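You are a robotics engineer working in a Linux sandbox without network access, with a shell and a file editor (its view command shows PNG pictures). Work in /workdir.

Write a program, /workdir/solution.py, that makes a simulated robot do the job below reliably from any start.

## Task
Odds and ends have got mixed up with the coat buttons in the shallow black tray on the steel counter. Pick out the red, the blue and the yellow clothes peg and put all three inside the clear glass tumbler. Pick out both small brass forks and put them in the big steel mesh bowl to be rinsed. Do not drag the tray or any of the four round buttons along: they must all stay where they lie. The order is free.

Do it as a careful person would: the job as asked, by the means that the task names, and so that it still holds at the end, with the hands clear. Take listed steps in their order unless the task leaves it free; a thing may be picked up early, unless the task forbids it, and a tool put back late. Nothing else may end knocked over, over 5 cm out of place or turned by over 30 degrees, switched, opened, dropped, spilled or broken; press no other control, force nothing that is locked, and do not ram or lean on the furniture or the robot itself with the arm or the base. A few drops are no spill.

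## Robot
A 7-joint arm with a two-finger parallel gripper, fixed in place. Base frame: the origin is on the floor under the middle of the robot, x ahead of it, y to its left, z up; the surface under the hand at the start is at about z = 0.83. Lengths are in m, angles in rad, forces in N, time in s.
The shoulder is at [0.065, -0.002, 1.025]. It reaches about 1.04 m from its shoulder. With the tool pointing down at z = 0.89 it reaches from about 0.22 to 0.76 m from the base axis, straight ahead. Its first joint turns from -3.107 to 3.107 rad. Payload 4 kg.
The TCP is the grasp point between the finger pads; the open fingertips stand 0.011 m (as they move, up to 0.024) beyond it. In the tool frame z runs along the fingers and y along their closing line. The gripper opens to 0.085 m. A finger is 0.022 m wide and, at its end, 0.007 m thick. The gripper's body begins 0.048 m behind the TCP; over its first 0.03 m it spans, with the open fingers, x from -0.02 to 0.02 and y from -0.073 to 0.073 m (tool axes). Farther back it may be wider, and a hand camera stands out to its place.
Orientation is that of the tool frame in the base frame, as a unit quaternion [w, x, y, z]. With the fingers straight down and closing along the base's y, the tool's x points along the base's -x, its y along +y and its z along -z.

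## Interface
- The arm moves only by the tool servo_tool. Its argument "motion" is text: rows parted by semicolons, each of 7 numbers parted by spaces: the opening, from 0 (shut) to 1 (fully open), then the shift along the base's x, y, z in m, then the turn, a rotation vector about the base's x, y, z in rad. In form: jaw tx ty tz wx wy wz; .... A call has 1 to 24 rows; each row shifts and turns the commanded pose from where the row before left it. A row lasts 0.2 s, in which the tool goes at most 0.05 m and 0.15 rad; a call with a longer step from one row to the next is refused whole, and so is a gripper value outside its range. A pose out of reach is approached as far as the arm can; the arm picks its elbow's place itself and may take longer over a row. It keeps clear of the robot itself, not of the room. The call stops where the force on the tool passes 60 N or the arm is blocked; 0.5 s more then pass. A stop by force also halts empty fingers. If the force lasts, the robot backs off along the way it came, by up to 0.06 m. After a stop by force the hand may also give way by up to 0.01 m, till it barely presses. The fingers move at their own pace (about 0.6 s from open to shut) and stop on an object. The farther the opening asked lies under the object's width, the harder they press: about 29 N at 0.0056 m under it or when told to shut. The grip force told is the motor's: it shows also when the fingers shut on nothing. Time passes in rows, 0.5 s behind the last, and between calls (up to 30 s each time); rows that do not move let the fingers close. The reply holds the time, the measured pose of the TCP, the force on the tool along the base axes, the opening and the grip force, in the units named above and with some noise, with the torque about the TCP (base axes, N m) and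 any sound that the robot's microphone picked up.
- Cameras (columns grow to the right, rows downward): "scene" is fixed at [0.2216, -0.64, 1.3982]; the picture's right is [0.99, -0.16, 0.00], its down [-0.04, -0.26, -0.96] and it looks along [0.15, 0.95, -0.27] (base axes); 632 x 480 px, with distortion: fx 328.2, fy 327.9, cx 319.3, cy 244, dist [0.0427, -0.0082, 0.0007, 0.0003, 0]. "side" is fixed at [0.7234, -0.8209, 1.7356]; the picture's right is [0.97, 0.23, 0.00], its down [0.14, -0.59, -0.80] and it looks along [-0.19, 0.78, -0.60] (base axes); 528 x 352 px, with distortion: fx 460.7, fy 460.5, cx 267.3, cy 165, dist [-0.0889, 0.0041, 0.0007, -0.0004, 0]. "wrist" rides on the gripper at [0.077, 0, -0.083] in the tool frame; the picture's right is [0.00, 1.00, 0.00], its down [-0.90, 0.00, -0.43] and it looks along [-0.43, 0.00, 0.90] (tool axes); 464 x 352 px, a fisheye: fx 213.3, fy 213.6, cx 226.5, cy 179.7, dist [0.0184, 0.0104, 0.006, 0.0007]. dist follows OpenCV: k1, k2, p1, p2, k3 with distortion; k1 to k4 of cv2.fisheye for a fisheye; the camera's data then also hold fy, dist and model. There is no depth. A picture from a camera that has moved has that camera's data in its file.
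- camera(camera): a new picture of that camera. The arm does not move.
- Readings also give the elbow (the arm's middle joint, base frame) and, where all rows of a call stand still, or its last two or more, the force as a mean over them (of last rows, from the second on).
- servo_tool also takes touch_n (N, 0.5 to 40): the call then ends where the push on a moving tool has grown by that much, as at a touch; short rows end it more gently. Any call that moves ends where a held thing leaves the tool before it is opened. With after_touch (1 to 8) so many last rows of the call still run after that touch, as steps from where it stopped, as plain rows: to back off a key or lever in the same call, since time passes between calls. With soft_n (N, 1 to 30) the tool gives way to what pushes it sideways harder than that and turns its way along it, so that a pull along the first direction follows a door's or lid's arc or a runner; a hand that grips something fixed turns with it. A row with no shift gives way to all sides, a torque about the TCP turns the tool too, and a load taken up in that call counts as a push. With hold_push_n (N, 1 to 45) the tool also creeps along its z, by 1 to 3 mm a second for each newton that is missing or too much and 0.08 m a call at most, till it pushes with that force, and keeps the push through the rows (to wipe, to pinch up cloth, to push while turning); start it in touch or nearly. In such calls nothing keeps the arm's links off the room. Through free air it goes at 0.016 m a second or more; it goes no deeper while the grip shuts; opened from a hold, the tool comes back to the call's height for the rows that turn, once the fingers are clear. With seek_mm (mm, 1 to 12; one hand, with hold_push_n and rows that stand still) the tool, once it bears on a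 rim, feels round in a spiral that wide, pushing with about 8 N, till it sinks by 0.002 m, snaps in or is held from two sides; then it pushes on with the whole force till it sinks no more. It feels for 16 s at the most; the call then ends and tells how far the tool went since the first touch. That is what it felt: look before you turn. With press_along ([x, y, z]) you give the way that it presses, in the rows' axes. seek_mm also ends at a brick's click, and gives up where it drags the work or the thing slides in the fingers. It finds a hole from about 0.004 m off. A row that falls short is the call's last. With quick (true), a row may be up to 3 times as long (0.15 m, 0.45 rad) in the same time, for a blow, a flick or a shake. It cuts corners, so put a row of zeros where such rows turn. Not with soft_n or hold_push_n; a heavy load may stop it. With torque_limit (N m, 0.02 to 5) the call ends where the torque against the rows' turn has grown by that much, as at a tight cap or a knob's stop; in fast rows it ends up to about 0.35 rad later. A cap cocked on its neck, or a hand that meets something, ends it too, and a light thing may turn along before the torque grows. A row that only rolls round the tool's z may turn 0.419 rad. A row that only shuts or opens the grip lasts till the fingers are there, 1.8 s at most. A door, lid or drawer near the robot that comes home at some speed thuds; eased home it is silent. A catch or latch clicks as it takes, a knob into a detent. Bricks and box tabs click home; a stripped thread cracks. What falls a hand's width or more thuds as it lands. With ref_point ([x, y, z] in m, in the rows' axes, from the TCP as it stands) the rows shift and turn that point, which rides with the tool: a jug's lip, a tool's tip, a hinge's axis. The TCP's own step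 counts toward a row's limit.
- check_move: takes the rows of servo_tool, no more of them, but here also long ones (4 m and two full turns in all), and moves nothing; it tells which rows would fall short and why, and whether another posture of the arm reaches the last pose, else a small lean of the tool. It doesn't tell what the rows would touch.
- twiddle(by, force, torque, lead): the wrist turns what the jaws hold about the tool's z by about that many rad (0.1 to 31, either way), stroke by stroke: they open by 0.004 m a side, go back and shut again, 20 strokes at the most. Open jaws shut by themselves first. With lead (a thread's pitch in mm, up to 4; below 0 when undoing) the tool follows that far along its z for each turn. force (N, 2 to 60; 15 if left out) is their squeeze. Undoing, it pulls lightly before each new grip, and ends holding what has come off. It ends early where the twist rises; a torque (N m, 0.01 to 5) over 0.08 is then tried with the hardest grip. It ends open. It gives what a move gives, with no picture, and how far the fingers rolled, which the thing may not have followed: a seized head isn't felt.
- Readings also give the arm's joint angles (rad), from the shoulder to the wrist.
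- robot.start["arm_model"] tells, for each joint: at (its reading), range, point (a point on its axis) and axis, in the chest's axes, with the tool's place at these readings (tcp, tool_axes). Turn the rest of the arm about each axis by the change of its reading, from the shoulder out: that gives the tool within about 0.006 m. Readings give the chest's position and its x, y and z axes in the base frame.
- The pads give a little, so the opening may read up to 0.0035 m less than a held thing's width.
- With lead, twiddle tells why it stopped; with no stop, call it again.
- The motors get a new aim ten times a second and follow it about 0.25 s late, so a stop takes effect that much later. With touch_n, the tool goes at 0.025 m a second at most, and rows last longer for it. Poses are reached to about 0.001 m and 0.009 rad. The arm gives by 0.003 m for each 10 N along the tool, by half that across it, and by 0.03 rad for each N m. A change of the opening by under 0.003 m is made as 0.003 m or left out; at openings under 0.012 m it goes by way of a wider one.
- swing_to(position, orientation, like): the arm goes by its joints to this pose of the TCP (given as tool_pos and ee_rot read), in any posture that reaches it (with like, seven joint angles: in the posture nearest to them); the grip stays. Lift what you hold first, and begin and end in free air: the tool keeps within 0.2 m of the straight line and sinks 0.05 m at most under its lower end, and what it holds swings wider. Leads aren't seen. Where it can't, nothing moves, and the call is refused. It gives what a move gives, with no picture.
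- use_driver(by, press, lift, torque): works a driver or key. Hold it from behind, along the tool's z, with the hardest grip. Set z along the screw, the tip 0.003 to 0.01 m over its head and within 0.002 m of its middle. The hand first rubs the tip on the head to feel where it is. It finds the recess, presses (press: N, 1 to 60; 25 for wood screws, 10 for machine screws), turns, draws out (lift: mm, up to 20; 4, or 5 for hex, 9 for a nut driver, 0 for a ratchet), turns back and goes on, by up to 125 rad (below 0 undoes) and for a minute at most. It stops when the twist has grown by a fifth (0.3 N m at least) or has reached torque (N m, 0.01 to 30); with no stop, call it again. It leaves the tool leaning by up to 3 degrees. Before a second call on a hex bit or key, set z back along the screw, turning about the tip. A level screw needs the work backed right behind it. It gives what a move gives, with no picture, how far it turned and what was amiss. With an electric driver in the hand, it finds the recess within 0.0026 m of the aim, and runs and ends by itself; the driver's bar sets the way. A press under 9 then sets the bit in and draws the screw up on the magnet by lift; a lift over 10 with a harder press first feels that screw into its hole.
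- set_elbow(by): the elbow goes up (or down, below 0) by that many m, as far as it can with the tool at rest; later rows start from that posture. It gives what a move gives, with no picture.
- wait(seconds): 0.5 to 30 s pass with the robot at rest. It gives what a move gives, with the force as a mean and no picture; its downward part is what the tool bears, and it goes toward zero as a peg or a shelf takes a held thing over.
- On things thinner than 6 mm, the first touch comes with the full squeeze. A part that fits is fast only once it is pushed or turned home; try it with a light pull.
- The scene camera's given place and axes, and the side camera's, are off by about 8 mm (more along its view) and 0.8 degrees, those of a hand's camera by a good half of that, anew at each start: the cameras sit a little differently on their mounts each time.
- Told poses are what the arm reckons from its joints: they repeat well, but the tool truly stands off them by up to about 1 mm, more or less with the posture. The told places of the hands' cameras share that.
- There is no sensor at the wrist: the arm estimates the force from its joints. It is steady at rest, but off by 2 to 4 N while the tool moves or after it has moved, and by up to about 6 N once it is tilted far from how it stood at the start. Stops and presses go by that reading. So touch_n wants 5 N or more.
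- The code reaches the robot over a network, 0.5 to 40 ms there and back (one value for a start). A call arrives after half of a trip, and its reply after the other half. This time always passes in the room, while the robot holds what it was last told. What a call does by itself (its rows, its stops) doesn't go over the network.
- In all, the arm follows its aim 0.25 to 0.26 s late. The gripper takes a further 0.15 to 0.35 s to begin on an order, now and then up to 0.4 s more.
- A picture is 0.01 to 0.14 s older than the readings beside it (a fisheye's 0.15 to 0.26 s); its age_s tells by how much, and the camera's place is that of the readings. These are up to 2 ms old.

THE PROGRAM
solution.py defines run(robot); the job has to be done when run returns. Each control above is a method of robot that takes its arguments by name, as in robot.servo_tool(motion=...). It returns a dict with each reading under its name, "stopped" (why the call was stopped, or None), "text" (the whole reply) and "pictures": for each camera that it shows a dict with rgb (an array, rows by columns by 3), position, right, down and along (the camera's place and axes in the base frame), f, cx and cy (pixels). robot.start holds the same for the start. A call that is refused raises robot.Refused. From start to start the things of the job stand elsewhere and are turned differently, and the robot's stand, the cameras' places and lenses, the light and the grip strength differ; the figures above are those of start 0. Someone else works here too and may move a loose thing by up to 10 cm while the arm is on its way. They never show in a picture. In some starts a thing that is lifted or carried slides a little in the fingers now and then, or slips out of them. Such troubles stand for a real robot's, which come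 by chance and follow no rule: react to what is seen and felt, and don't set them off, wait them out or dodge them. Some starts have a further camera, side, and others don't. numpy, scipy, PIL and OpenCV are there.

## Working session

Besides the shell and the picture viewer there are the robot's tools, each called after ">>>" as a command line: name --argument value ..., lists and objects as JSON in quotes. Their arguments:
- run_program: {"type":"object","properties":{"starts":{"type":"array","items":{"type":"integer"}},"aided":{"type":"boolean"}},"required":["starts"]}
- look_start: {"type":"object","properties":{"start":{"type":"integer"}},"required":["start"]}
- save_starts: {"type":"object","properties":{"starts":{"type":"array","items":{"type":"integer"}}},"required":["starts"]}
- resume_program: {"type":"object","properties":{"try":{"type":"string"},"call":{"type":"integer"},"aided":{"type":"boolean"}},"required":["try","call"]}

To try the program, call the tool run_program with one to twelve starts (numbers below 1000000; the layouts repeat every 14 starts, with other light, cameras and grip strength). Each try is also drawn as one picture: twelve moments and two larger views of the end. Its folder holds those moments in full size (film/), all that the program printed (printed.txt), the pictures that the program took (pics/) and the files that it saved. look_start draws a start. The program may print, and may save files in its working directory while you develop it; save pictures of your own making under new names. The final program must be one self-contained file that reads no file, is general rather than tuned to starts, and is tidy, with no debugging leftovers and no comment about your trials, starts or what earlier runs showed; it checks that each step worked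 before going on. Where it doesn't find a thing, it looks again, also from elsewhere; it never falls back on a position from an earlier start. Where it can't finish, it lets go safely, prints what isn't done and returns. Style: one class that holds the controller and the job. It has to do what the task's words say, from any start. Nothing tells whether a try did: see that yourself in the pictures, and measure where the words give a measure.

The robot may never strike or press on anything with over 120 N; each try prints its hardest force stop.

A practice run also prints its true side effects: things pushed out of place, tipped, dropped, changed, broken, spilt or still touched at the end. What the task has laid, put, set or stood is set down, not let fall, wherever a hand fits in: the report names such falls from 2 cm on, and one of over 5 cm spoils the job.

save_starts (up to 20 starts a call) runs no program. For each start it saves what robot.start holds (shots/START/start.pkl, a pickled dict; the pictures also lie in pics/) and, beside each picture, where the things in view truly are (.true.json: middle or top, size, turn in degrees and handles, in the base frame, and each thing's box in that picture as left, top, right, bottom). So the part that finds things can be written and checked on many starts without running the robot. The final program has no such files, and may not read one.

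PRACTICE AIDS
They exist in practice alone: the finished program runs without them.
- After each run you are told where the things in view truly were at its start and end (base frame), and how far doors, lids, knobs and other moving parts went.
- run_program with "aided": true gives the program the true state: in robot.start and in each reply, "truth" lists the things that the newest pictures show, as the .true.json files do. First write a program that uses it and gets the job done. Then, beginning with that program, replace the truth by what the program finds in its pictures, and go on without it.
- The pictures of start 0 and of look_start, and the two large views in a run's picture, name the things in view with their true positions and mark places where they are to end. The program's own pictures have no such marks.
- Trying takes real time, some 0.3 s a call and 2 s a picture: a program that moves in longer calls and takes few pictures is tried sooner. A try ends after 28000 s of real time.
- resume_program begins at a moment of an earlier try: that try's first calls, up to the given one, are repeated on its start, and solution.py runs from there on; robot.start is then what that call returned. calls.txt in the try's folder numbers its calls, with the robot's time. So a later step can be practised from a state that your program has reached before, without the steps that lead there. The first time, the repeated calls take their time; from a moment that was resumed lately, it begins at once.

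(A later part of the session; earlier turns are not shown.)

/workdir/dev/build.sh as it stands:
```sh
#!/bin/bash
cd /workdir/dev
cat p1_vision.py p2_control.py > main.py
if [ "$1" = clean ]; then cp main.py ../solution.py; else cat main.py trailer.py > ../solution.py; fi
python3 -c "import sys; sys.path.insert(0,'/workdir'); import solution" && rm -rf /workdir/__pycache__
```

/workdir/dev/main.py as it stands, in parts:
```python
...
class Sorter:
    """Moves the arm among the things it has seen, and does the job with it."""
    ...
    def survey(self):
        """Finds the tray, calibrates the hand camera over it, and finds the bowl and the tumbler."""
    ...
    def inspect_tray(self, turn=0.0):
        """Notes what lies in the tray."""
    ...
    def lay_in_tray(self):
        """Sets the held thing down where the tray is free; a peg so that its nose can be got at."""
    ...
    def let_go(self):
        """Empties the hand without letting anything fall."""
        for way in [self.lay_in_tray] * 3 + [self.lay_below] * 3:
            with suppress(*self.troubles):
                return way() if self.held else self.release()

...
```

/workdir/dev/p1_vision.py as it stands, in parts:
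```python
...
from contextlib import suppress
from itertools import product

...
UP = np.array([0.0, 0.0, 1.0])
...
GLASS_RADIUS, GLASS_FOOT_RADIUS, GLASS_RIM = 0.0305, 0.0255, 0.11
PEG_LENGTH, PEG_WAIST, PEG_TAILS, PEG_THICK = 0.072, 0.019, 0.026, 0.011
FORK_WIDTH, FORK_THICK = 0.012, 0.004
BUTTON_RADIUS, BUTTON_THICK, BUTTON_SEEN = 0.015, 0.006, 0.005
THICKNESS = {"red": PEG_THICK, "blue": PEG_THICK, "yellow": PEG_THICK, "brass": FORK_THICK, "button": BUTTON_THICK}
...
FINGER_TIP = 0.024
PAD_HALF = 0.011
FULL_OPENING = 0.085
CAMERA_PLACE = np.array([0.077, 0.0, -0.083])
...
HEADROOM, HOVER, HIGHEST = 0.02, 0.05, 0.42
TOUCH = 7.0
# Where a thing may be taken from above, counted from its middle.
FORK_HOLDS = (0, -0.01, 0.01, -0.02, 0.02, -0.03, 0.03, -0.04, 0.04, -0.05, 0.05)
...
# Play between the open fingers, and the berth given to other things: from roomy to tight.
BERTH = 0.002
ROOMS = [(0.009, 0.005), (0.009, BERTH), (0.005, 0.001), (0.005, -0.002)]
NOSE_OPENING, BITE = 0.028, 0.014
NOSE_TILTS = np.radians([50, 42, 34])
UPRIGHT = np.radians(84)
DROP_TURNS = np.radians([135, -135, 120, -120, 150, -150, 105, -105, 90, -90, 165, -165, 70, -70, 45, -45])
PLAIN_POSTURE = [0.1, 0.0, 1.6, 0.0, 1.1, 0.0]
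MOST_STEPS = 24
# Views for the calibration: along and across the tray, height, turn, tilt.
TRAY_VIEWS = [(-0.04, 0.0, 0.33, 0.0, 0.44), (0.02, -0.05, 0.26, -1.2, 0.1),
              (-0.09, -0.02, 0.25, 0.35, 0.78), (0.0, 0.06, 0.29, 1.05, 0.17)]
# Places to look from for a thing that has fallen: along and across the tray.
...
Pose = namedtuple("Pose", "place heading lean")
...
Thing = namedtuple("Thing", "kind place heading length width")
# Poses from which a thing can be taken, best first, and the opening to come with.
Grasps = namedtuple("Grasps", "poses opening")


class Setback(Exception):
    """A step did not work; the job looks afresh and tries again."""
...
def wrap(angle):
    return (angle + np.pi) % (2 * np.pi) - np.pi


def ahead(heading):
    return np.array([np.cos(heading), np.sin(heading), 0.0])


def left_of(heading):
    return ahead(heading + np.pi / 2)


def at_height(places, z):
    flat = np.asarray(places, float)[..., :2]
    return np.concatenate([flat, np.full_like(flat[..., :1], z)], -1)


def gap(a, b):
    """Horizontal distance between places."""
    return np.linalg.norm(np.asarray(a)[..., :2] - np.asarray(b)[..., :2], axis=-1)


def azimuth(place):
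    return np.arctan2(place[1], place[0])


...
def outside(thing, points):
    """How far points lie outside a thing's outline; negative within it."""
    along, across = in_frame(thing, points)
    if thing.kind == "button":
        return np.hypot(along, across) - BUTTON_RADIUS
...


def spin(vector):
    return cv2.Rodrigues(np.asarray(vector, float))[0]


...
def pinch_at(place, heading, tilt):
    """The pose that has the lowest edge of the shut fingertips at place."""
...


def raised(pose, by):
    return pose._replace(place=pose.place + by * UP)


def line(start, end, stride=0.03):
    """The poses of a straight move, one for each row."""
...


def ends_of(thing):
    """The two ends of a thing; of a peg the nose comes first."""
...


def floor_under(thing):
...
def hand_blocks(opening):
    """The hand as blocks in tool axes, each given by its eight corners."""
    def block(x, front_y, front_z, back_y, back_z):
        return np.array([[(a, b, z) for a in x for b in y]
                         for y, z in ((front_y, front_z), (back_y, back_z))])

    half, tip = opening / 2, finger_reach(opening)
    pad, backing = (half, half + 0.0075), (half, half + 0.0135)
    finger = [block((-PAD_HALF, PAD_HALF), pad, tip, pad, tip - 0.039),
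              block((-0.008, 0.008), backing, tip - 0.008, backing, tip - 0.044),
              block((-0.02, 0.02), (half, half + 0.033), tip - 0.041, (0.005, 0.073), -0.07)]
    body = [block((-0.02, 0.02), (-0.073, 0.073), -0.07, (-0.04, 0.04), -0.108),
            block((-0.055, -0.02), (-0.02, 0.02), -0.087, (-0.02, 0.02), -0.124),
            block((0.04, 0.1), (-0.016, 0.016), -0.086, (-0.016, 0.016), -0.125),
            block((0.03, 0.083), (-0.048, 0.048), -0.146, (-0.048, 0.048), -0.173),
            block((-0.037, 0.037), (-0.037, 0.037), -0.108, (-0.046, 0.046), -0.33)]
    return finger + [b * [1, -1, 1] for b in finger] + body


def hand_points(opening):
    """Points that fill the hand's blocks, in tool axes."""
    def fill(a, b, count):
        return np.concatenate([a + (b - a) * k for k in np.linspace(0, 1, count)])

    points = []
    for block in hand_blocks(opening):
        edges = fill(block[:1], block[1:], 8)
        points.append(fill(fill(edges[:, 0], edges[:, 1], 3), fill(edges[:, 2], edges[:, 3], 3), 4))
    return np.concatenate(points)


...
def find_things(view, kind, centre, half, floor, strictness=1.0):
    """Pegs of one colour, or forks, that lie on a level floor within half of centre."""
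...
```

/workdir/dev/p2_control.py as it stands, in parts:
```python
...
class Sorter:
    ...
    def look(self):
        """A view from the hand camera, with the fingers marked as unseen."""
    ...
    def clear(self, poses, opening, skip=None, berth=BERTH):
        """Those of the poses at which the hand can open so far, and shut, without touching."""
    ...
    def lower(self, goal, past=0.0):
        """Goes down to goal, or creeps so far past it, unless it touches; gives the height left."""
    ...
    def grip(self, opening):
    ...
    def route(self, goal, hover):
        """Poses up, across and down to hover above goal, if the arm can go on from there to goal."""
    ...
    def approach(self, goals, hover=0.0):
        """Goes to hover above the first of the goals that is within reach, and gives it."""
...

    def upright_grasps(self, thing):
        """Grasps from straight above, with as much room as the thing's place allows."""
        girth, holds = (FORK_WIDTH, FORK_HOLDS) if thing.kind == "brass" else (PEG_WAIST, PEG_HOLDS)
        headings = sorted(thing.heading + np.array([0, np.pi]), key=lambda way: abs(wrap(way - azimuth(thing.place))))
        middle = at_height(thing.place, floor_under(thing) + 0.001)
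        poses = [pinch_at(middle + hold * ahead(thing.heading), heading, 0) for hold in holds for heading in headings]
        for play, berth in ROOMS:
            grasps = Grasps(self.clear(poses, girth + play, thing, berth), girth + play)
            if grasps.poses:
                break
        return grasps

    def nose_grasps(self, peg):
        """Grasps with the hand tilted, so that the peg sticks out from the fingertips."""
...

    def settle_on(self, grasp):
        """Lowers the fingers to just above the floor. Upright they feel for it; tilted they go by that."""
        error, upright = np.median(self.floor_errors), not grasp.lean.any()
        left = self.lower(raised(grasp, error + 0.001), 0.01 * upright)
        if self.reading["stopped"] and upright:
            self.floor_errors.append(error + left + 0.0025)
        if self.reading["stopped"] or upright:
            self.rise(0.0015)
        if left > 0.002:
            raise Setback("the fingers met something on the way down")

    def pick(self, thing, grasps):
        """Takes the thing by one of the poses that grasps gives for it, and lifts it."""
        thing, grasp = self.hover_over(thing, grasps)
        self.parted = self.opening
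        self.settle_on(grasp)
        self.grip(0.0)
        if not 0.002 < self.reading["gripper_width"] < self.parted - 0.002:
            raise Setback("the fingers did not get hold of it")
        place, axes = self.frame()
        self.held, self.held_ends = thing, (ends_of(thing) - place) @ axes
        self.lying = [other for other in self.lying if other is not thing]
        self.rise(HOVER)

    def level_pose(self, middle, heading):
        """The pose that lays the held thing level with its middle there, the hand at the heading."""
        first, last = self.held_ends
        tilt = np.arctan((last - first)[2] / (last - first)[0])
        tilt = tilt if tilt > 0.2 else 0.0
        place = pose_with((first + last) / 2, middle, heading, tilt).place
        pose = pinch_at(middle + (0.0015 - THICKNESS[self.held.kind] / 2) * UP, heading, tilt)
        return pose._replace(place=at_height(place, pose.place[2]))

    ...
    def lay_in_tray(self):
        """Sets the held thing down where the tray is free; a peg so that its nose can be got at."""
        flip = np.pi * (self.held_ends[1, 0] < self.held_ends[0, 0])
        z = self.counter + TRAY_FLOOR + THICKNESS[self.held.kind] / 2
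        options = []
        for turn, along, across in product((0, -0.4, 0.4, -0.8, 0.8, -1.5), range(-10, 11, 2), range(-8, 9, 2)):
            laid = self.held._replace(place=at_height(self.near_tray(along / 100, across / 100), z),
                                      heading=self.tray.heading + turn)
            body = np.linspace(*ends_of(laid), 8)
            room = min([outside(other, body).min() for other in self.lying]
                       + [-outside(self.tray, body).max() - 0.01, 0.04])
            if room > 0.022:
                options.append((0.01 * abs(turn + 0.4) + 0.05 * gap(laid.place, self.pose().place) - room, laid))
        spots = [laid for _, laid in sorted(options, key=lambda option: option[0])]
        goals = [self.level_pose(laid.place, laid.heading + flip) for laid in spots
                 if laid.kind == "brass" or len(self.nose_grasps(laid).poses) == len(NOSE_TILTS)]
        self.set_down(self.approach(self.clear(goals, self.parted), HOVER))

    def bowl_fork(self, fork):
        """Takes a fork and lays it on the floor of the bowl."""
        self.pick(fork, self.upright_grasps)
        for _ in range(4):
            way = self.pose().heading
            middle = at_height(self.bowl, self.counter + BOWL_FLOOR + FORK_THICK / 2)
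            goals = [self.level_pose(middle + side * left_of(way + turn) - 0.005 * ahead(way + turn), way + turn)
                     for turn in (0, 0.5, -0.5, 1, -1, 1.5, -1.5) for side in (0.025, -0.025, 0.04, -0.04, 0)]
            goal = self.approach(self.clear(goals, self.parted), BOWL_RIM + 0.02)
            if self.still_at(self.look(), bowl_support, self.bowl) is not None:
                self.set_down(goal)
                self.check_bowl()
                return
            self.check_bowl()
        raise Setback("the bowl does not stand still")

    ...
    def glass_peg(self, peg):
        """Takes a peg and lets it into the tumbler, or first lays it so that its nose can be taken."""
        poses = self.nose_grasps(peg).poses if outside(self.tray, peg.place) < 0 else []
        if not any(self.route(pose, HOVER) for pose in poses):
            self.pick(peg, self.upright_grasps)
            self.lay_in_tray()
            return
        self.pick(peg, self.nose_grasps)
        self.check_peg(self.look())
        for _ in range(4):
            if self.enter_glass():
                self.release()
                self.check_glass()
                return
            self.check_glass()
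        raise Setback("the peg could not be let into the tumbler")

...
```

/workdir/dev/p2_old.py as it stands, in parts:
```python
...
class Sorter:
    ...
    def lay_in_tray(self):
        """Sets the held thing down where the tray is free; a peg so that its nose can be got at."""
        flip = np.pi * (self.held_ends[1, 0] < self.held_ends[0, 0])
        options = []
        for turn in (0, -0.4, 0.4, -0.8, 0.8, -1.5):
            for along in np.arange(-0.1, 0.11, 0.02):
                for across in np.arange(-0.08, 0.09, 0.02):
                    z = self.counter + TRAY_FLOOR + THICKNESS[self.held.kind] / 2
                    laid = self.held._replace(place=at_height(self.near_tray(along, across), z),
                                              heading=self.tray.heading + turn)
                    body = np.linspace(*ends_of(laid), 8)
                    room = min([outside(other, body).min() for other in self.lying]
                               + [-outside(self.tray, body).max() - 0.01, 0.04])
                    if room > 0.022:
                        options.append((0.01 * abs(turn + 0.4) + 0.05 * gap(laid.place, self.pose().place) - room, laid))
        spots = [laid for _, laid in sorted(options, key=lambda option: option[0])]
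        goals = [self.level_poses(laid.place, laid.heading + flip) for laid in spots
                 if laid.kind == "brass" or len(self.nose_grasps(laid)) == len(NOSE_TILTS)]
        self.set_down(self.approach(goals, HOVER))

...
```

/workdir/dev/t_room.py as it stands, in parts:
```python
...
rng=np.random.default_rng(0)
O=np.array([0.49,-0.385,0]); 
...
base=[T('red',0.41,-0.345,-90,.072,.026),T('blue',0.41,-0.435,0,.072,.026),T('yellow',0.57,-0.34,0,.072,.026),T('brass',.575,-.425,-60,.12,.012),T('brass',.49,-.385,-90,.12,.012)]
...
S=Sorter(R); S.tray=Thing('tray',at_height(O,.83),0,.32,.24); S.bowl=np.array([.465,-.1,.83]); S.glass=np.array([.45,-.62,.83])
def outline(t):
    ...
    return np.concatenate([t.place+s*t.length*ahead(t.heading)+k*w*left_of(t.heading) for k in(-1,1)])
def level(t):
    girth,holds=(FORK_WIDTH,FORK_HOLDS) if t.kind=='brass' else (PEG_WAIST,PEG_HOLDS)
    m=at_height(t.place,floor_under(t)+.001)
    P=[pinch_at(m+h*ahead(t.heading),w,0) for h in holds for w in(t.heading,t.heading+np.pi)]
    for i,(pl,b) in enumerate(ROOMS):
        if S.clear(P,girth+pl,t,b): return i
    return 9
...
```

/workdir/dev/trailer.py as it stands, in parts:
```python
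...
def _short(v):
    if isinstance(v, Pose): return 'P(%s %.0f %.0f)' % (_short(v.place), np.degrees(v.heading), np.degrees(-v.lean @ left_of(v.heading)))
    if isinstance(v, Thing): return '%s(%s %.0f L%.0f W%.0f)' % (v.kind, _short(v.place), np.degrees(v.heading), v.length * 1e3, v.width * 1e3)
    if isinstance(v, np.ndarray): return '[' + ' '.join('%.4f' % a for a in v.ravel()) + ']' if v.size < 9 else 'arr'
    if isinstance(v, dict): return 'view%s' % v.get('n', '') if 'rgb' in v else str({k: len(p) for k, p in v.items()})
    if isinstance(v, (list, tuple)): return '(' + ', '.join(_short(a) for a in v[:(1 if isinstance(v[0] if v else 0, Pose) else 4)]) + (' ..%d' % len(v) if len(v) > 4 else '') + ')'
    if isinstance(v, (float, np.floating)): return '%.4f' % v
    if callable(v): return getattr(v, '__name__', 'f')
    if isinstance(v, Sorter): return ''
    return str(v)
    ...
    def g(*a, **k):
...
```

```bash
cd /workdir/dev && sed -i 's/FORK_WIDTH, FORK_THICK = 0.012, 0.004/FORK_WIDTH, FORK_THICK = 0.01, 0.004/' p1_vision.py && ./build.sh && python3 - <<'E'
s=open('t_room.py').read()
s=s[:s.index('def level')]+'''
order=[4,3,1,2,0]; ims=[]
def px(p): return tuple(np.round([330-(p[1]-O[1])*1500,300-(p[0]-O[0])*1500]).astype(int))
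for i,k in enumerate(order):
    if i<2: continue
    im=np.full((600,660,3),255,np.uint8); others=[base[j] for j in order[i+1:]]+btn
    cv2.rectangle(im,px(O+[.16,.12,0]),px(O-[.16,.12,0]),(0,0,0),2); cv2.circle(im,px(S.bowl),int(.152*1500),(0,0,0),1)
    for b in btn: cv2.circle(im,px(b.place),22,(90,90,90),-1)
    c=Counter()
    while sum(c.values())<300:
        t=base[k]._replace(place=base[k].place+ahead(rng.uniform(0,7))*rng.uniform(0,.1),heading=base[k].heading+rng.uniform(-.8,.8)); o=outline(t)
        if outside(S.tray,o).max()>-.008 or min(outside(x,o).min() for x in others)<0: continue
        S.lying=others+[t]; ok='n' if S.nose_grasps(t).poses else 'u' if S.upright_grasps(t).poses else '-'; c[ok]+=1
        if ok=='-':
            a,b=ends_of(t); cv2.line(im,px(a),px(b),(0,0,255),1); cv2.circle(im,px(a),4,(255,0,0),-1)
    print(base[k].kind,c); ims.append(im)
cv2.imwrite('m.png',np.hstack(ims))
'''
open('t_room2.py','w').write(s)
E
python3 t_room2.py
```

```text
blue Counter({'n': 234, 'u': 46, '-': 20})
yellow Counter({'n': 185, 'u': 90, '-': 25})
red Counter({'u': 190, '-': 56, 'n': 54})
```

View /workdir/dev/m.png

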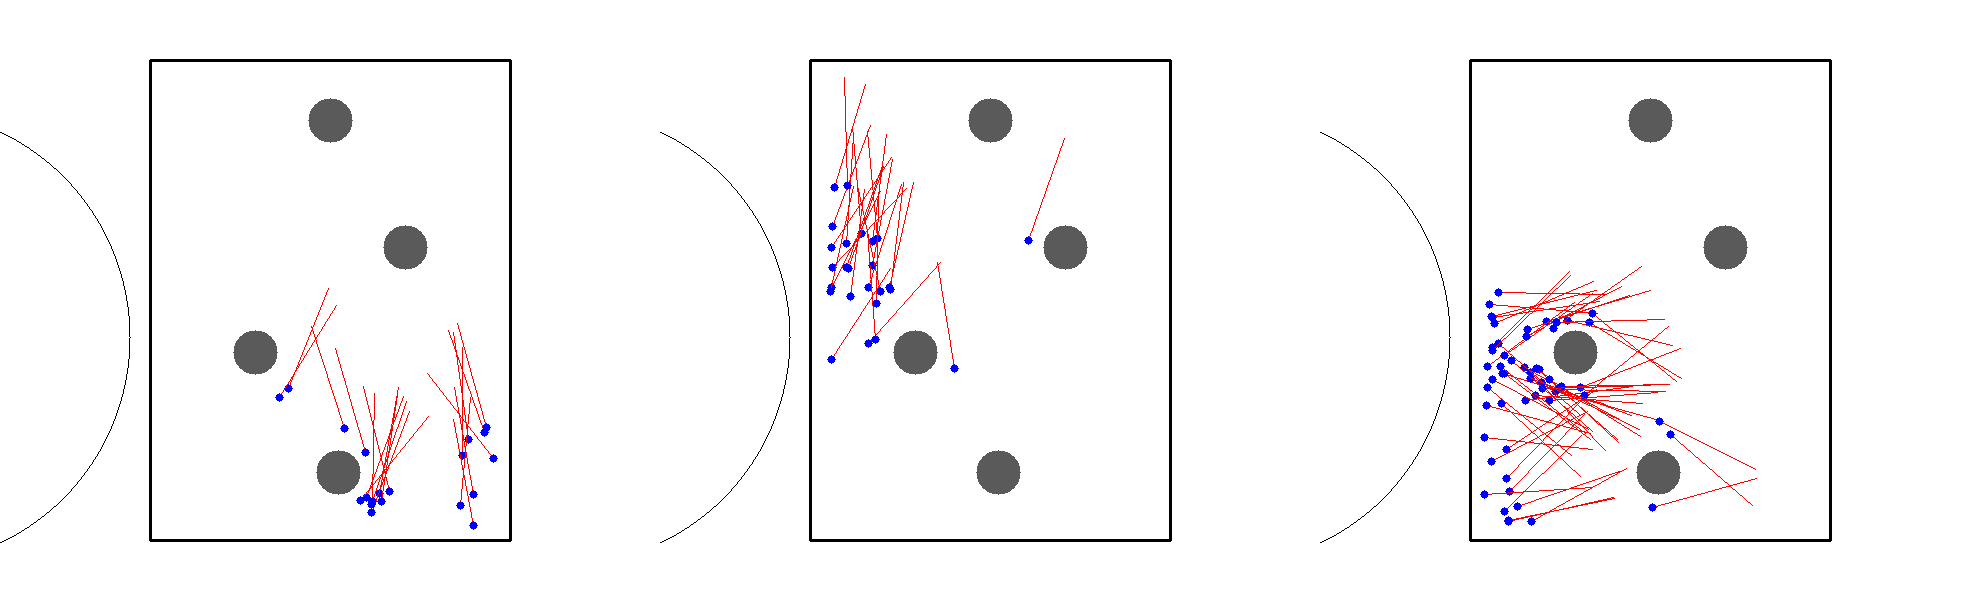

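```bash
cd /workdir && cat > dev/t_moves.py <<'E'
import sys,re,glob,numpy as np
for d in sorted(glob.glob('/workdir/runs/0*/debug.txt')):
    L=[l.strip() for l in open(d)]; last={}; fr=None; ctx=''; ev=[]; n=0
    B={}
    for l in L:
        m=re.match(r'T (.*) \[(.*)\] yaw (\S+) tilt (\S+)',l)
        if m and 'button' in m.group(1): B.setdefault(m.group(1)[:3],np.array(eval(m.group(2))))
    if len(B)<4: continue
    u=(B['gre'] if False else None)
    G=[np.array(eval(re.match(r'T (.*) \[(.*)\]',l).group(2))) for l in L if l.startswith('T green coat')][0]
    E_=[np.array(eval(re.match(r'T (.*) \[(.*)\]',l).group(2))) for l in L if l.startswith('T grey coat')][0]
    a=np.arctan2(*(G-E_)[[1,0]])-np.arctan2(.005,.235); R=np.array([[np.cos(a),np.sin(a)],[-np.sin(a),np.cos(a)]])
    def room(p): return R@(p-G)[:2]+[.12,0]
    slip=False
    for l in L:
        if 'slipped' in l or 'left the tool' in l: slip=True
        if l.startswith('> release') and not slip: last={k:v for k,v in last.items() if v[0][2]<.85 or 'glass' in k or 'bowl' in k}
        m=re.match(r'T (.*) \[(.*)\] yaw (\S+) tilt (\S+)',l)
        if not m: continue
        k,p,y=m.group(1),np.array(eval(m.group(2))),(float(m.group(3)) if m.group(3)!='None' else 0)-np.degrees(a)
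        q=room(p)
        if 'fork' in k:
            homes=[np.array([0,0]),np.array([.085,-.04])]
            if p[2]<.85 and q[1]<.15 and min(np.linalg.norm(q-h) for h in homes)>.008: ev.append('fork->(%.0f,%.0f,%.0f)%s'%(*q*1e3,y,'S'*slip)); slip=False
        elif k in last and 'button' not in k and np.linalg.norm(last[k][0][:2]-p[:2])>.008 and (p[2]<.85 or 'peg' not in k) and (last[k][0][2]<.85 or 'peg' not in k or slip):
            ev.append('%s(%.0f,%.0f,%.0f)->(%.0f,%.0f,%.0f)%s'%(k[:3],*room(last[k][0])*1e3,last[k][1],*q*1e3,y,'S'*slip)); slip=False
        last[k]=(p,y)
    print(d.split('/')[-2],' '.join(ev))
E
python3 dev/t_moves.py
```

```text
(no output)
```

```bash
cd /workdir && sed -i 's/B.setdefault(m.group(1)\[:3\]/B.setdefault(m.group(1)[:4]/' dev/t_moves.py && python3 dev/t_moves.py
```

```text
008_start14 
009_start14 
009_start15 
010_start14 
011_start16 fork->(-1,-30,-90) red(-85,40,-92)->(-58,-68,-2)S
011_start17 
011_start18 
011_start19 red(-88,41,-90)->(-60,-68,1)S
012_start20 
012_start21 
012_start22 
012_start23 
012_start24 
012_start25 
013_start24 yel(80,39,0)->(73,22,-15)S yel(-105,-58,-202)->(-58,-54,0) red(-86,40,-90)->(-60,-12,-65)
014_start20 red(-86,40,-90)->(-18,-6,-0)
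015_start21 yel(81,38,-0)->(-5,-14,-36) red(-86,40,-90)->(-58,-65,-1)
016_start22 red(-86,40,-90)->(-58,-68,-0)
016_start23 red(-86,40,-90)->(-103,66,-105) red(-103,66,-105)->(-59,-66,1)
016_start25 red(-86,40,-90)->(-55,-67,-0)
016_start26 fork->(102,-28,-58)S red(-86,33,-89)->(38,-7,-22) red(38,-7,-20)->(27,-12,-27)S red(27,-12,-27)->(-7,-36,-39)S
016_start27 red(-86,40,-90)->(-58,-35,-55)
```

```bash
cd /workdir/dev && python3 - <<'E'
p=open('p1_vision.py').read()
def rp(a,b):
    global p
    assert p.count(a)==1,(p.count(a),a)
    p=p.replace(a,b)
rp("from itertools import product","from itertools import islice, product")
rp('''PEG_LENGTH, PEG_WAIST, PEG_TAILS, PEG_THICK = 0.072, 0.019, 0.026, 0.011
FORK_WIDTH, FORK_THICK = 0.01, 0.004
''','''PEG_LENGTH, PEG_TAILS, PEG_THICK = 0.072, 0.026, 0.011
FORK_WIDTH, FORK_THICK = 0.01, 0.004
''')
a=p.index("# Where a thing may be taken from above"); b=p.index("NOSE_OPENING, BITE")
p=p[:a]+'''BERTH = 0.002
# Choices for a grasp from above, each with its cost first.
# Holds: the place along the thing, its width there and how far to shut; a peg opens if its tails are squeezed.
FORK_HOLDS = [(20 * abs(place), place, FORK_WIDTH, 0) for place in np.linspace(-0.05, 0.05, 11)]
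PEG_HOLDS = [(0, -0.018, 0.017, 0), (0.2, -0.027, 0.014, 0), (1, -0.035, 0.011, 0), (1, -0.01, 0.019, 0),
             (4, 0.03, PEG_TAILS, 0.02), (4, 0.037, PEG_TAILS, 0.02), (5, 0.015, 0.024, 0.018), (5, 0.003, 0.022, 0.017)]
# Rooms: the play between the open fingers, and the berth given to other things.
ROOMS = [(0, 0.009, 0.005), (1, 0.009, BERTH), (3, 0.005, 0.001), (10, 0.004, -0.002)]
# Leans of the hand: along the thing and across it.
LEANS = [(0, 0, 0), (1.5, 0.35, 0), (1.5, -0.35, 0), (2.5, 0, 0.22), (2.5, 0, -0.22)]
'''+p[b:]
rp('''# Poses from which a thing can be taken, best first, and the opening to come with.
Grasps = namedtuple("Grasps", "poses opening")
''','''# A way to take a thing: the tool's pose, the opening to come with and the opening to shut to.
Grasp = namedtuple("Grasp", "pose opening shut")
''')
rp('''def raised(pose, by):
''','''def rolled(pose, place, roll, opening):
    """The pose leant sideways about place, and lifted so that its lower finger stays above that."""
    turn = spin(roll * ahead(pose.heading))
    lift = (opening / 2 + FINGER_THICK) * abs(np.sin(roll))
    return Pose(place + turn @ (pose.place - place) + lift * UP, pose.heading, pose.lean + roll * ahead(pose.heading))


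def carried(pose, before, after):
    """The pose that goes along with a thing through a small shift and turn."""
    turn = wrap(2 * (after.heading - before.heading)) / 2
    swing = spin(turn * UP)
    return Pose(after.place + swing @ (pose.place - before.place), pose.heading + turn, swing @ pose.lean)


def raised(pose, by):
''')
rp("PAD_HALF = 0.011\n","PAD_HALF, FINGER_THICK = 0.011, 0.0075\n")
rp("pad, backing = (half, half + 0.0075), (half, half + 0.0135)","pad, backing, knuckle = (half, half + FINGER_THICK), (half, half + 0.0135), 0.064 + 0.11 * opening")
rp("tip - 0.041, (0.005, 0.073), -0.07)]","tip - 0.041, (0.005, knuckle), -0.07)]")
rp("body = [block((-0.02, 0.02), (-0.073, 0.073), -0.07,","body = [block((-0.02, 0.02), (-knuckle, knuckle), -0.07,")
rp("def hand_points(opening):","@cache\ndef hand_points(opening):")
rp("from itertools import","from functools import cache\nfrom itertools import")
open('p1_vision.py','w').write(p)

c=open('p2_control.py').read()
def rep(a,b):
    global c
    assert c.count(a)==1,(c.count(a),a)
    c=c.replace(a,b)
a=c.index("    def upright_grasps"); b=c.index("    def settle_on")
c=c[:a]+'''    def top_grasps(self, thing):
        """The best few grasps from above that are clear of everything else."""
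        holds, leans = (FORK_HOLDS, LEANS[:3]) if thing.kind == "brass" else (PEG_HOLDS, LEANS)
        headings = [(0.1 * abs(wrap(way - azimuth(thing.place))), way) for way in (thing.heading, thing.heading + np.pi)]
        options = sorted(product(holds, ROOMS, leans, headings), key=lambda option: sum(choice[0] for choice in option))

        def grasps():
            for (_, along, width, shut), (_, play, berth), (_, tilt, roll), (_, heading) in options:
                place = at_height(thing.place + along * ahead(thing.heading), floor_under(thing) + 0.001)
                edge = place - 0.5 * PAD_HALF * np.sign(tilt) * ahead(heading)
                pose = rolled(pinch_at(edge, heading, tilt), place, roll, width + play)
                if self.clear([pose], width + play, thing, berth):
                    yield Grasp(pose, width + play, shut)

        return list(islice(grasps(), 8))

    def nose_grasps(self, peg):
        """Grasps with the hand tilted, so that the peg sticks out from the fingertips."""
        if abs(wrap(peg.heading - azimuth(peg.place))) > np.pi / 2:
            return []
        bite = at_height(peg.place + (BITE - PEG_LENGTH / 2) * ahead(peg.heading), floor_under(peg) + 0.001)
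        poses = [pinch_at(bite, peg.heading, tilt) for tilt in NOSE_TILTS]
        return [Grasp(pose, NOSE_OPENING, 0) for pose in self.clear(poses, NOSE_OPENING, peg)]

    def hover_over(self, thing, planner):
        """Follows the thing till it is seen to lie under the fingers; gives it and its grasp."""
        self.opening = NOSE_OPENING
        for _ in range(5):
            grasps = planner(thing)
            goal = self.approach([grasp.pose for grasp in grasps], HOVER)
            grasp = next(grasp for grasp in grasps if grasp.pose is goal)
            seen = find_things(self.look(), thing.kind, thing.place, 0.17, floor_under(thing), 0.85)
            if not seen:
                raise Setback("it is not where it was")
            before, thing = thing, min(seen, key=lambda other: gap(other.place, thing.place))
            self.lying = [other for other in self.lying
                          if other is not before and gap(other.place, thing.place) > 0.005] + [thing]
            turn = wrap(thing.heading - before.heading)
            askew = abs(np.sin(turn) if thing.kind == "brass" else turn)
            if gap(thing.place, before.place) < 0.005 and askew < 0.1:
                return thing, grasp._replace(pose=carried(goal, before, thing))
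        raise Setback("it does not lie still")

'''+c[b:]
rep('''    def settle_on(self, grasp):
        """Lowers the fingers to just above the floor. Upright they feel for it; tilted they go by that."""
        error, upright = np.median(self.floor_errors), not grasp.lean.any()
        left = self.lower(raised(grasp, error + 0.001), 0.01 * upright)''','''    def settle_at(self, pose):
        """Lowers the fingers to just above the floor. Upright they feel for it; leaning they go by that."""
        error, upright = np.median(self.floor_errors), not pose.lean.any()
        left = self.lower(raised(pose, error + 0.001), 0.01 * upright)''')
rep('''    def pick(self, thing, grasps):
        """Takes the thing by one of the poses that grasps gives for it, and lifts it."""
        thing, grasp = self.hover_over(thing, grasps)
        self.parted = self.opening
        self.settle_on(grasp)
        self.grip(0.0)
''','''    def pick(self, thing, planner):
        """Takes the thing by one of the grasps that planner gives for it, and lifts it."""
        thing, grasp = self.hover_over(thing, planner)
        self.opening = self.parted = grasp.opening
        self.settle_at(grasp.pose)
        self.grip(grasp.shut)
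''')
rep("tilt = tilt if tilt > 0.2 else 0.0","tilt = tilt if abs(tilt) > 0.2 else 0.0")
rep("len(self.nose_grasps(laid).poses)","len(self.nose_grasps(laid))")
rep('''        poses = self.nose_grasps(peg).poses if outside(self.tray, peg.place) < 0 else []
        if not any(self.route(pose, HOVER) for pose in poses):
''','''        grasps = self.nose_grasps(peg) if outside(self.tray, peg.place) < 0 else []
        if not any(self.route(grasp.pose, HOVER) for grasp in grasps):
''')
c=c.replace("self.upright_grasps","self.top_grasps")
open('p2_control.py','w').write(c)
t=open('trailer.py').read()
t=t.replace("    if isinstance(v, Thing):","    if isinstance(v, Grasp): return 'G(%s roll%.0f o%.0f s%.0f)' % (_short(v.pose), np.degrees(v.pose.lean @ ahead(v.pose.heading)), v.opening * 1e3, v.shut * 1e3)\n    if isinstance(v, Thing):")
open('trailer.py','w').write(t)
s=open('t_room2.py').read()
s=s.replace("ok='n' if S.nose_grasps(t).poses else 'u' if S.upright_grasps(t).poses else '-'; c[ok]+=1","g=None if t.kind!='brass' and S.nose_grasps(t) else S.top_grasps(t); ok='n' if g is None else '-' if not g else 'u'+'T'*(g[0].shut>0)+'R'*bool(abs(g[0].pose.lean@ahead(g[0].pose.heading))>.1)+'P'*bool(abs(g[0].pose.lean@left_of(g[0].pose.heading))>.1)+'x'*(not S.clear([g[0].pose],g[0].opening,t,0.0009)); c[ok]+=1")
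s=s.replace("    if i<2: continue\n","").replace("np.hstack(ims)","np.hstack(ims[2:])")
open('t_room2.py','w').write(s)
E
./build.sh && time python3 t_room2.py
```

```text
brass Counter({'u': 294, 'uP': 6})
brass Counter({'u': 298, '-': 2})
blue Counter({'n': 231, 'u': 33, 'uR': 15, 'uT': 14, 'uP': 2, 'ux': 2, 'uRx': 1, '-': 1, 'uTP': 1})
yellow Counter({'n': 196, 'u': 72, 'uR': 16, 'uT': 11, '-': 3, 'uTRx': 2})
red Counter({'u': 176, 'n': 49, 'uR': 46, 'uP': 13, 'uT': 6, '-': 3, 'uTR': 2, 'uTP': 2, 'uRx': 1, 'uTx': 1, 'ux': 1})
real	0m29.853s
user	0m29.735s
sys	0m0.052s
```

```bash
cd /workdir/dev && cat > test_grasps.py <<'E'

def _work(self):
    global LEANS, PEG_HOLDS
    L, H = list(LEANS), list(PEG_HOLDS)
    self.survey()
    for kind, holds, leans in (('red', H[:1], L[3:4]), ('red', H[2:3], L[:1]), ('red', H[4:5], L[:1]), ('red', H[5:6], L[4:5]),
                               ('yellow', H[:1], L[1:2]), ('yellow', H[1:2], L[2:3]), ('yellow', H[6:7], L[:1]), ('yellow', H[7:8], L[:1]), ('brass', H, L[1:2])):
        LEANS, PEG_HOLDS = leans, holds
        try:
            self.inspect_tray()
            thing = next(t for t in self.lying if t.kind == kind)
            self.pick(thing, self.top_grasps)
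            self.look()
            self.lay_in_tray()
        except self.troubles as t:
            print(kind, str(t)[:50]); self.let_go()
    self.inspect_tray()
Sorter.work = _work
E
cat main.py trailer.py test_grasps.py > ../solution.py
```

```text
(no output)
```

>>> run_program --starts '[22]' --aided true

```text
start 22: the program ran to its end; ended at 294 s after 164 calls; force stops 0; side effects: none; picture: runs/017_start22/film.png
truly, at the start (base frame, m): red clothes peg middle [0.404, -0.345, 0.839], turned -90.0 degrees; glass tumbler middle [0.345, -0.635, 0.885], turned 89.0 degrees; blue clothes peg middle [0.41, -0.441, 0.839], turned 0.0 degrees; yellow clothes peg middle [0.57, -0.346, 0.839], turned 0.0 degrees; brass fruit fork middle [0.575, -0.425, 0.836], turned -60.0 degrees; mesh rinsing bowl middle [0.465, -0.1, 0.893], turned -90.0 degrees; brass fruit fork middle [0.49, -0.385, 0.836], turned -90.0 degrees; grey coat button middle [0.375, -0.39, 0.837], turned -90.0 degrees; white coat button middle [0.455, -0.335, 0.837], turned -90.0 degrees; brown coat button middle [0.525, -0.435, 0.837], turned -90.0 degrees; green coat button middle [0.61, -0.385, 0.837], turned -90.0 degrees; red clothes peg one arm middle [0.416, -0.344, 0.839], turned to -0.0 degrees (shut 0.0, open 24.0); small brown pot lid middle [0.71, -0.09, 1.072], turned -90.0 degrees
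truly, at the end (base frame, m): red clothes peg middle [0.402, -0.345, 0.839], turned -95.0 degrees; glass tumbler middle [0.345, -0.635, 0.885], turned 89.0 degrees; blue clothes peg middle [0.41, -0.441, 0.839], turned 0.0 degrees; yellow clothes peg middle [0.583, -0.335, 0.839], turned 0.0 degrees; brass fruit fork middle [0.571, -0.427, 0.836], turned -46.0 degrees; mesh rinsing bowl middle [0.465, -0.1, 0.893], turned -90.0 degrees; brass fruit fork middle [0.49, -0.385, 0.836], turned -90.0 degrees; grey coat button middle [0.374, -0.391, 0.837], turned -90.0 degrees; white coat button middle [0.455, -0.335, 0.837], turned -90.0 degrees; brown coat button middle [0.525, -0.435, 0.837], turned -90.0 degrees; green coat button middle [0.61, -0.385, 0.837], turned -90.0 degrees; red clothes peg one arm middle [0.414, -0.345, 0.839], turned to -0.0 degrees (shut 0.0, open 24.0); blue clothes peg one arm middle [0.409, -0.429, 0.839], turned to -0.0 degrees (shut 0.0, open 24.0); baking tray middle [0.49, -0.385, 0.842], turned 0.0 degrees; yellow clothes peg one arm middle [0.582, -0.323, 0.839], turned to -0.0 degrees (shut 0.0, open 24.0); blue lidded jar cap middle [0.72, -0.375, 0.965], turned -90.0 degrees
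truly, parts that move: red clothes peg one arm turns from 0 (shut) to 24 (open) degrees: -0 at the start, -0 to 7.7 on the way, -0 at the end; blue clothes peg one arm turns from 0 (shut) to 24 (open) degrees: -0 at the start, -0 to -0 on the way, -0 at the end; yellow clothes peg one arm turns from 0 (shut) to 24 (open) degrees: -0 at the start, -0 to 8.7 on the way, -0 at the end
red there is no clear way within reach
red there is no clear way within reach
red there is no clear way within reach
red there is no clear way within reach
yellow it slipped out of the fingers
yellow it slipped out of the fingers
yellow it slipped out of the fingers
```

```bash
cd /workdir && sed -n '/> pick/,$p' runs/017_start22/debug.txt | grep -v "find_things\|fit_tray\|look\|inspect_tray\|approach\|hover_over  \|^ *< P(\|> lower\|let_go" | sed 's/ q\[.*\] / /; s/^ *//' | cut -c1-150 | head -150
```

```text
> pick  red([0.4094 -0.3449 0.8395] -90 L72 W26) top_grasps
#32 servo20 t56.8 [0.4043, -0.3266, 0.9118] F[-1.5, 0.3, -2.0] w0.0277 g0 
< (red([0.4104 -0.3443 0.8395] -89 L79 W27), G(P([0.4050 -0.3264 0.8629] -89 -0) roll13 o26 s0))
> settle_at  P([0.4050 -0.3264 0.8629] -89 -0)
#34 servo9 t60.3 [0.4055, -0.3263, 0.8636] F[-1.0, 0.4, -0.4] w0.0277 g0 
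< -0.0003
#35 servo1 t61.4 [0.4056, -0.3264, 0.8639] F[-0.9, 0.3, -0.1] w0.0175 g36 
#36 servo5 t62.9 [0.4054, -0.3264, 0.9142] F[-0.2, 0.4, -4.3] w0.0175 g36 
T red clothes peg [0.404, -0.345, 0.89] yaw -91.0 tilt 1
> lay_in_tray 
! lay_in_tray: Setback('there is no clear way within reach')
> lay_in_tray 
! lay_in_tray: Setback('there is no clear way within reach')
> lay_in_tray 
! lay_in_tray: Setback('there is no clear way within reach')
> lay_in_tray 
! lay_in_tray: Setback('there is no clear way within reach')
> lay_below 
> set_down  P([0.4054 -0.3264 0.8540] -89 0)
#38 servo17 t66.4 [0.4054, -0.3256, 0.8637] F[-0.9, 2.4, -2.4] w0.0175 g35 stopped in row 4: TOUCH
< 0.0097
#39 servo2 t67.3 [0.405, -0.3265, 0.8648] F[-0.2, 2.0, -2.8] w0.0175 g36 
> release 
#40 servo1 t68.4 [0.405, -0.3265, 0.8648] F[-0.2, 2.1, -2.7] w0.0261 g0 
#41 servo5 t70.0 [0.4052, -0.3264, 0.9156] F[-1.2, 2.4, -2.1] w0.0261 g0 
#43 servo20 t75.3 [0.4261, -0.3864, 1.0414] F[-2.1, 0.9, -0.5] w0.0851 g0 
T red clothes peg [0.403, -0.345, 0.839] yaw -91.0 tilt 0
> pick  red([0.4088 -0.3444 0.8395] -90 L73 W26) top_grasps
#46 servo20 t81.2 [0.4083, -0.3098, 0.9096] F[-0.5, 0.8, -0.6] w0.0277 g0 
< (red([0.4096 -0.3449 0.8395] -90 L77 W25), G(P([0.4097 -0.3099 0.8590] -90 0) roll0 o20 s0))
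> settle_at  P([0.4097 -0.3099 0.8590] -90 0)
#48 servo17 t86.0 [0.4094, -0.3097, 0.8582] F[-0.1, 1.0, 0.8] w0.0195 g0 stopped in row 14: TOUCH
< -0.0018
#49 servo2 t86.9 [0.4095, -0.3098, 0.8592] F[0.3, -0.1, -0.1] w0.0195 g0 
#50 servo1 t88.0 [0.4096, -0.3095, 0.8595] F[-1.2, -0.1, -0.4] w0.0106 g36 
#51 servo5 t89.5 [0.4094, -0.3095, 0.9102] F[2.0, -0.1, -4.4] w0.0106 g36 
T red clothes peg [0.403, -0.345, 0.89] yaw -90.0 tilt 0
> lay_in_tray 
! lay_in_tray: Setback('there is no clear way within reach')
> lay_in_tray 
! lay_in_tray: Setback('there is no clear way within reach')
> lay_in_tray 
! lay_in_tray: Setback('there is no clear way within reach')
> lay_in_tray 
! lay_in_tray: Setback('there is no clear way within reach')
> lay_below 
> set_down  P([0.4094 -0.3095 0.8540] -90 -0)
#53 servo17 t93.0 [0.4096, -0.31, 0.8594] F[-0.6, 2.0, -1.2] w0.0106 g35 stopped in row 5: TOUCH
< 0.0054
#54 servo2 t93.9 [0.4095, -0.3099, 0.8602] F[-0.8, 2.1, -3.0] w0.0106 g35 
> release 
#55 servo1 t95.0 [0.4095, -0.3099, 0.8602] F[-0.8, 2.2, -2.9] w0.0201 g0 
#56 servo5 t96.5 [0.4092, -0.3097, 0.911] F[1.0, 0.8, -1.9] w0.0201 g0 
#58 servo20 t101.9 [0.426, -0.386, 1.0431] F[-1.3, 0.2, -4.6] w0.0848 g0 
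> pick  red([0.4090 -0.3448 0.8395] -89 L72 W26) top_grasps
#61 servo20 t107.8 [0.4095, -0.3743, 0.9091] F[-1.0, 1.2, -0.2] w0.0284 g0 
< (red([0.4094 -0.3433 0.8395] -90 L83 W27), G(P([0.4096 -0.3733 0.8590] -90 0) roll0 o30 s20))
> settle_at  P([0.4096 -0.3733 0.8590] -90 0)
#63 servo17 t112.7 [0.4094, -0.3734, 0.8573] F[-1.8, 0.5, -0.3] w0.0284 g0 stopped in row 16: TOUCH
< -0.0031
#64 servo2 t113.6 [0.4094, -0.3732, 0.8584] F[-2.0, 0.4, -2.1] w0.0284 g0 
#65 servo1 t115.0 [0.4095, -0.3733, 0.8587] F[0.7, 1.1, -2.8] w0.0195 g8 
#66 servo5 t116.5 [0.4098, -0.3735, 0.9091] F[-1.5, -0.7, -4.3] w0.0195 g8 
T grey coat button [0.374, -0.39, 0.837] yaw -90.0 tilt 0
> lay_in_tray 
! lay_in_tray: Setback('there is no clear way within reach')
> lay_in_tray 
! lay_in_tray: Setback('there is no clear way within reach')
> lay_in_tray 
! lay_in_tray: Setback('there is no clear way within reach')
> lay_in_tray 
! lay_in_tray: Setback('there is no clear way within reach')
> lay_below 
> set_down  P([0.4098 -0.3735 0.8540] -90 0)
#68 servo17 t119.9 [0.4096, -0.3734, 0.8586] F[1.4, 0.8, -1.6] w0.0195 g8 stopped in row 5: TOUCH
< 0.0046
#69 servo2 t120.8 [0.4093, -0.3736, 0.8598] F[1.1, 1.5, -2.8] w0.0195 g8 
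> release 
#70 servo1 t121.9 [0.4093, -0.3736, 0.8598] F[1.1, 1.5, -2.8] w0.0304 g0 
#71 servo5 t123.4 [0.4096, -0.3735, 0.9103] F[-0.7, 2.1, -2.0] w0.0304 g0 
#73 servo20 t129.0 [0.4265, -0.3855, 1.0424] F[-1.8, -0.9, -3.3] w0.0851 g0 
T red clothes peg [0.404, -0.346, 0.839] yaw -90.0 tilt 0
T grey coat button [0.374, -0.391, 0.837] yaw -90.0 tilt 0
> pick  red([0.4100 -0.3455 0.8395] -90 L73 W26) top_grasps
#76 servo21 t135.2 [0.4146, -0.3819, 0.9139] F[1.2, 0.5, 0.8] w0.0277 g0 
< (red([0.4086 -0.3438 0.8395] -92 L83 W27), G(P([0.4127 -0.3809 0.8639] -92 0) roll-13 o35 s20))
> settle_at  P([0.4127 -0.3809 0.8639] -92 0)
#78 servo9 t138.8 [0.4134, -0.3814, 0.8651] F[-0.8, 0.8, -1.0] w0.0347 g0 
< 0.0002
#79 servo1 t139.9 [0.4136, -0.3815, 0.8658] F[-1.2, 1.9, 0.7] w0.0195 g0 
#80 servo5 t141.4 [0.413, -0.3811, 0.9153] F[0.5, -1.0, -1.9] w0.0195 g0 
T red clothes peg [0.402, -0.345, 0.839] yaw -95.0 tilt 0
> lay_in_tray 
! lay_in_tray: Setback('there is no clear way within reach')
> lay_in_tray 
! lay_in_tray: Setback('there is no clear way within reach')
> lay_in_tray 
! lay_in_tray: Setback('there is no clear way within reach')
> lay_in_tray 
! lay_in_tray: Setback('there is no clear way within reach')
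> lay_below 
> set_down  P([0.4130 -0.3811 0.8540] -92 -0)
#82 servo17 t144.8 [0.413, -0.3812, 0.8657] F[1.1, 1.6, -0.2] w0.0201 g0 stopped in row 4: TOUCH
< 0.0117
#83 servo2 t145.8 [0.4131, -0.3814, 0.8669] F[1.1, 0.8, -2.3] w0.0195 g0 
> release 
#84 servo1 t146.9 [0.4131, -0.3813, 0.8669] F[1.1, 0.7, -2.2] w0.0347 g0 
#85 servo5 t148.4 [0.413, -0.3813, 0.9173] F[0.5, 1.2, -1.8] w0.0347 g0 
#87 servo21 t154.0 [0.4259, -0.3856, 1.0419] F[-1.8, 1.1, -1.5] w0.0851 g0 
> pick  yellow([0.5715 -0.3402 0.8395] -0 L74 W27) top_grasps
#90 servo12 t158.5 [0.5499, -0.3408, 0.9117] F[-0.7, 0.6, -3.1] w0.0284 g0 
< (yellow([0.5700 -0.3408 0.8395] 0 L75 W26), G(P([0.5486 -0.3408 0.8614] 0 20) roll-0 o26 s0))
> settle_at  P([0.5486 -0.3408 0.8614] 0 20)
#92 servo9 t162.2 [0.5486, -0.3405, 0.8619] F[-1.0, 0.9, -0.9] w0.0251 g0 
< -0.0005
#93 servo1 t163.3 [0.5487, -0.3405, 0.8621] F[-0.9, 1.0, -0.7] w0.0175 g36 
#94 servo5 t164.8 [0.5482, -0.3406, 0.9123] F[-0.2, 0.2, -2.7] w0.0175 g36 
T yellow clothes peg [0.569, -0.347, 0.89] yaw 0.0 tilt 0
> lay_in_tray 
#97 servo6 t166.8 [0.5502, -0.3256, 0.9117] F[-0.9, 0.6, -3.6] w0.0175 g36 
> set_down  P([0.5492 -0.3258 0.8619] 0 20)
#98 servo17 t170.8 [0.5489, -0.3262, 0.8623] F[-1.0, -1.4, -0.5] w0.0175 g36 stopped in row 11: TOUCH
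< 0.0004
#99 servo2 t171.7 [0.5488, -0.3264, 0.8632] F[-0.5, -1.7, -1.7] w0.0175 g36 
> release 
#100 servo1 t172.6 [0.5488, -0.3264, 0.8633] F[-0.5, -1.8, -1.6] w0.0261 g0 
#101 servo5 t174.2 [0.549, -0.3257, 0.9141] F[-0.8, 1.3, -2.1] w0.0261 g0 
#103 servo12 t177.9 [0.4259, -0.3865, 1.0413] F[0.6, -0.6, -3.7] w0.0851 g0 
T yellow clothes peg [0.57, -0.333, 0.839] yaw 0.0 tilt 0
> pick  yellow([0.5723 -0.3265 0.8395] 0 L75 W28) top_grasps
#106 servo24 t184.6 [0.5138, -0.3404, 0.9778] F[-0.3, -1.9, -2.0] w0.0277 g0 
#107 servo12 t187.6 [0.5413, -0.3249, 0.9112] F[-1.9, 0.8, -0.7] w0.0277 g0 
< (yellow([0.5723 -0.3270 0.8395] -0 L86 W27), G(P([0.5419 -0.3270 0.8614] 180 -20) roll-0 o23 s0))
> settle_at  P([0.5419 -0.3270 0.8614] 180 -20)
#109 servo9 t191.1 [0.5419, -0.3274, 0.8623] F[-0.6, 1.7, -3.0] w0.0224 g0 
< -0.0001
#110 servo1 t192.3 [0.5423, -0.3272, 0.8693] F[-4.9, 2.1, 7.6] w0.0063 g35 
#111 servo5 t193.1 [0.5419, -0.3277, 0.8916] F[0.2, -0.2, -3.2] w0.0000 g28 stopped in row 3: the held thing left the tool
! pick: Setback('it slipped out of the fingers')
> release 
#112 servo1 t194.3 [0.5421, -0.3276, 0.8916] F[0.9, 0.2, -2.8] w0.0228 g0 
#113 servo5 t195.8 [0.542, -0.3272, 0.9424] F[0.6, 1.3, -2.6] w0.0228 g0 
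#115 servo24 t202.2 [0.454, -0.371, 1.017] F[0.4, 0.9, -2.9] w0.0851 g0 
#116 servo10 t204.7 [0.4262, -0.3856, 1.0405] F[-0.4, -2.4, -2.1] w0.0851 g0 
T yellow clothes peg [0.575, -0.337, 0.839] yaw 5.0 tilt 0
> swing_over  [0.4905 -0.3860 0.8300]
#118 servo8 t207.6 [0.4259, -0.3854, 1.1618] F[-0.3, 1.2, -1.8] w0.0851 g0 
#119 swing1 t211.0 [0.424, -0.3339, 1.1626] F[-0.7, 0.1, -1.5] w0.0851 g0 
#120 servo2 t211.9 [0.4243, -0.3337, 1.1625] F[-0.7, 0.2, -1.4] w0.0851 g0 
> pick  yellow([0.5758 -0.3308 0.8395] 6 L76 W27) top_grasps
```

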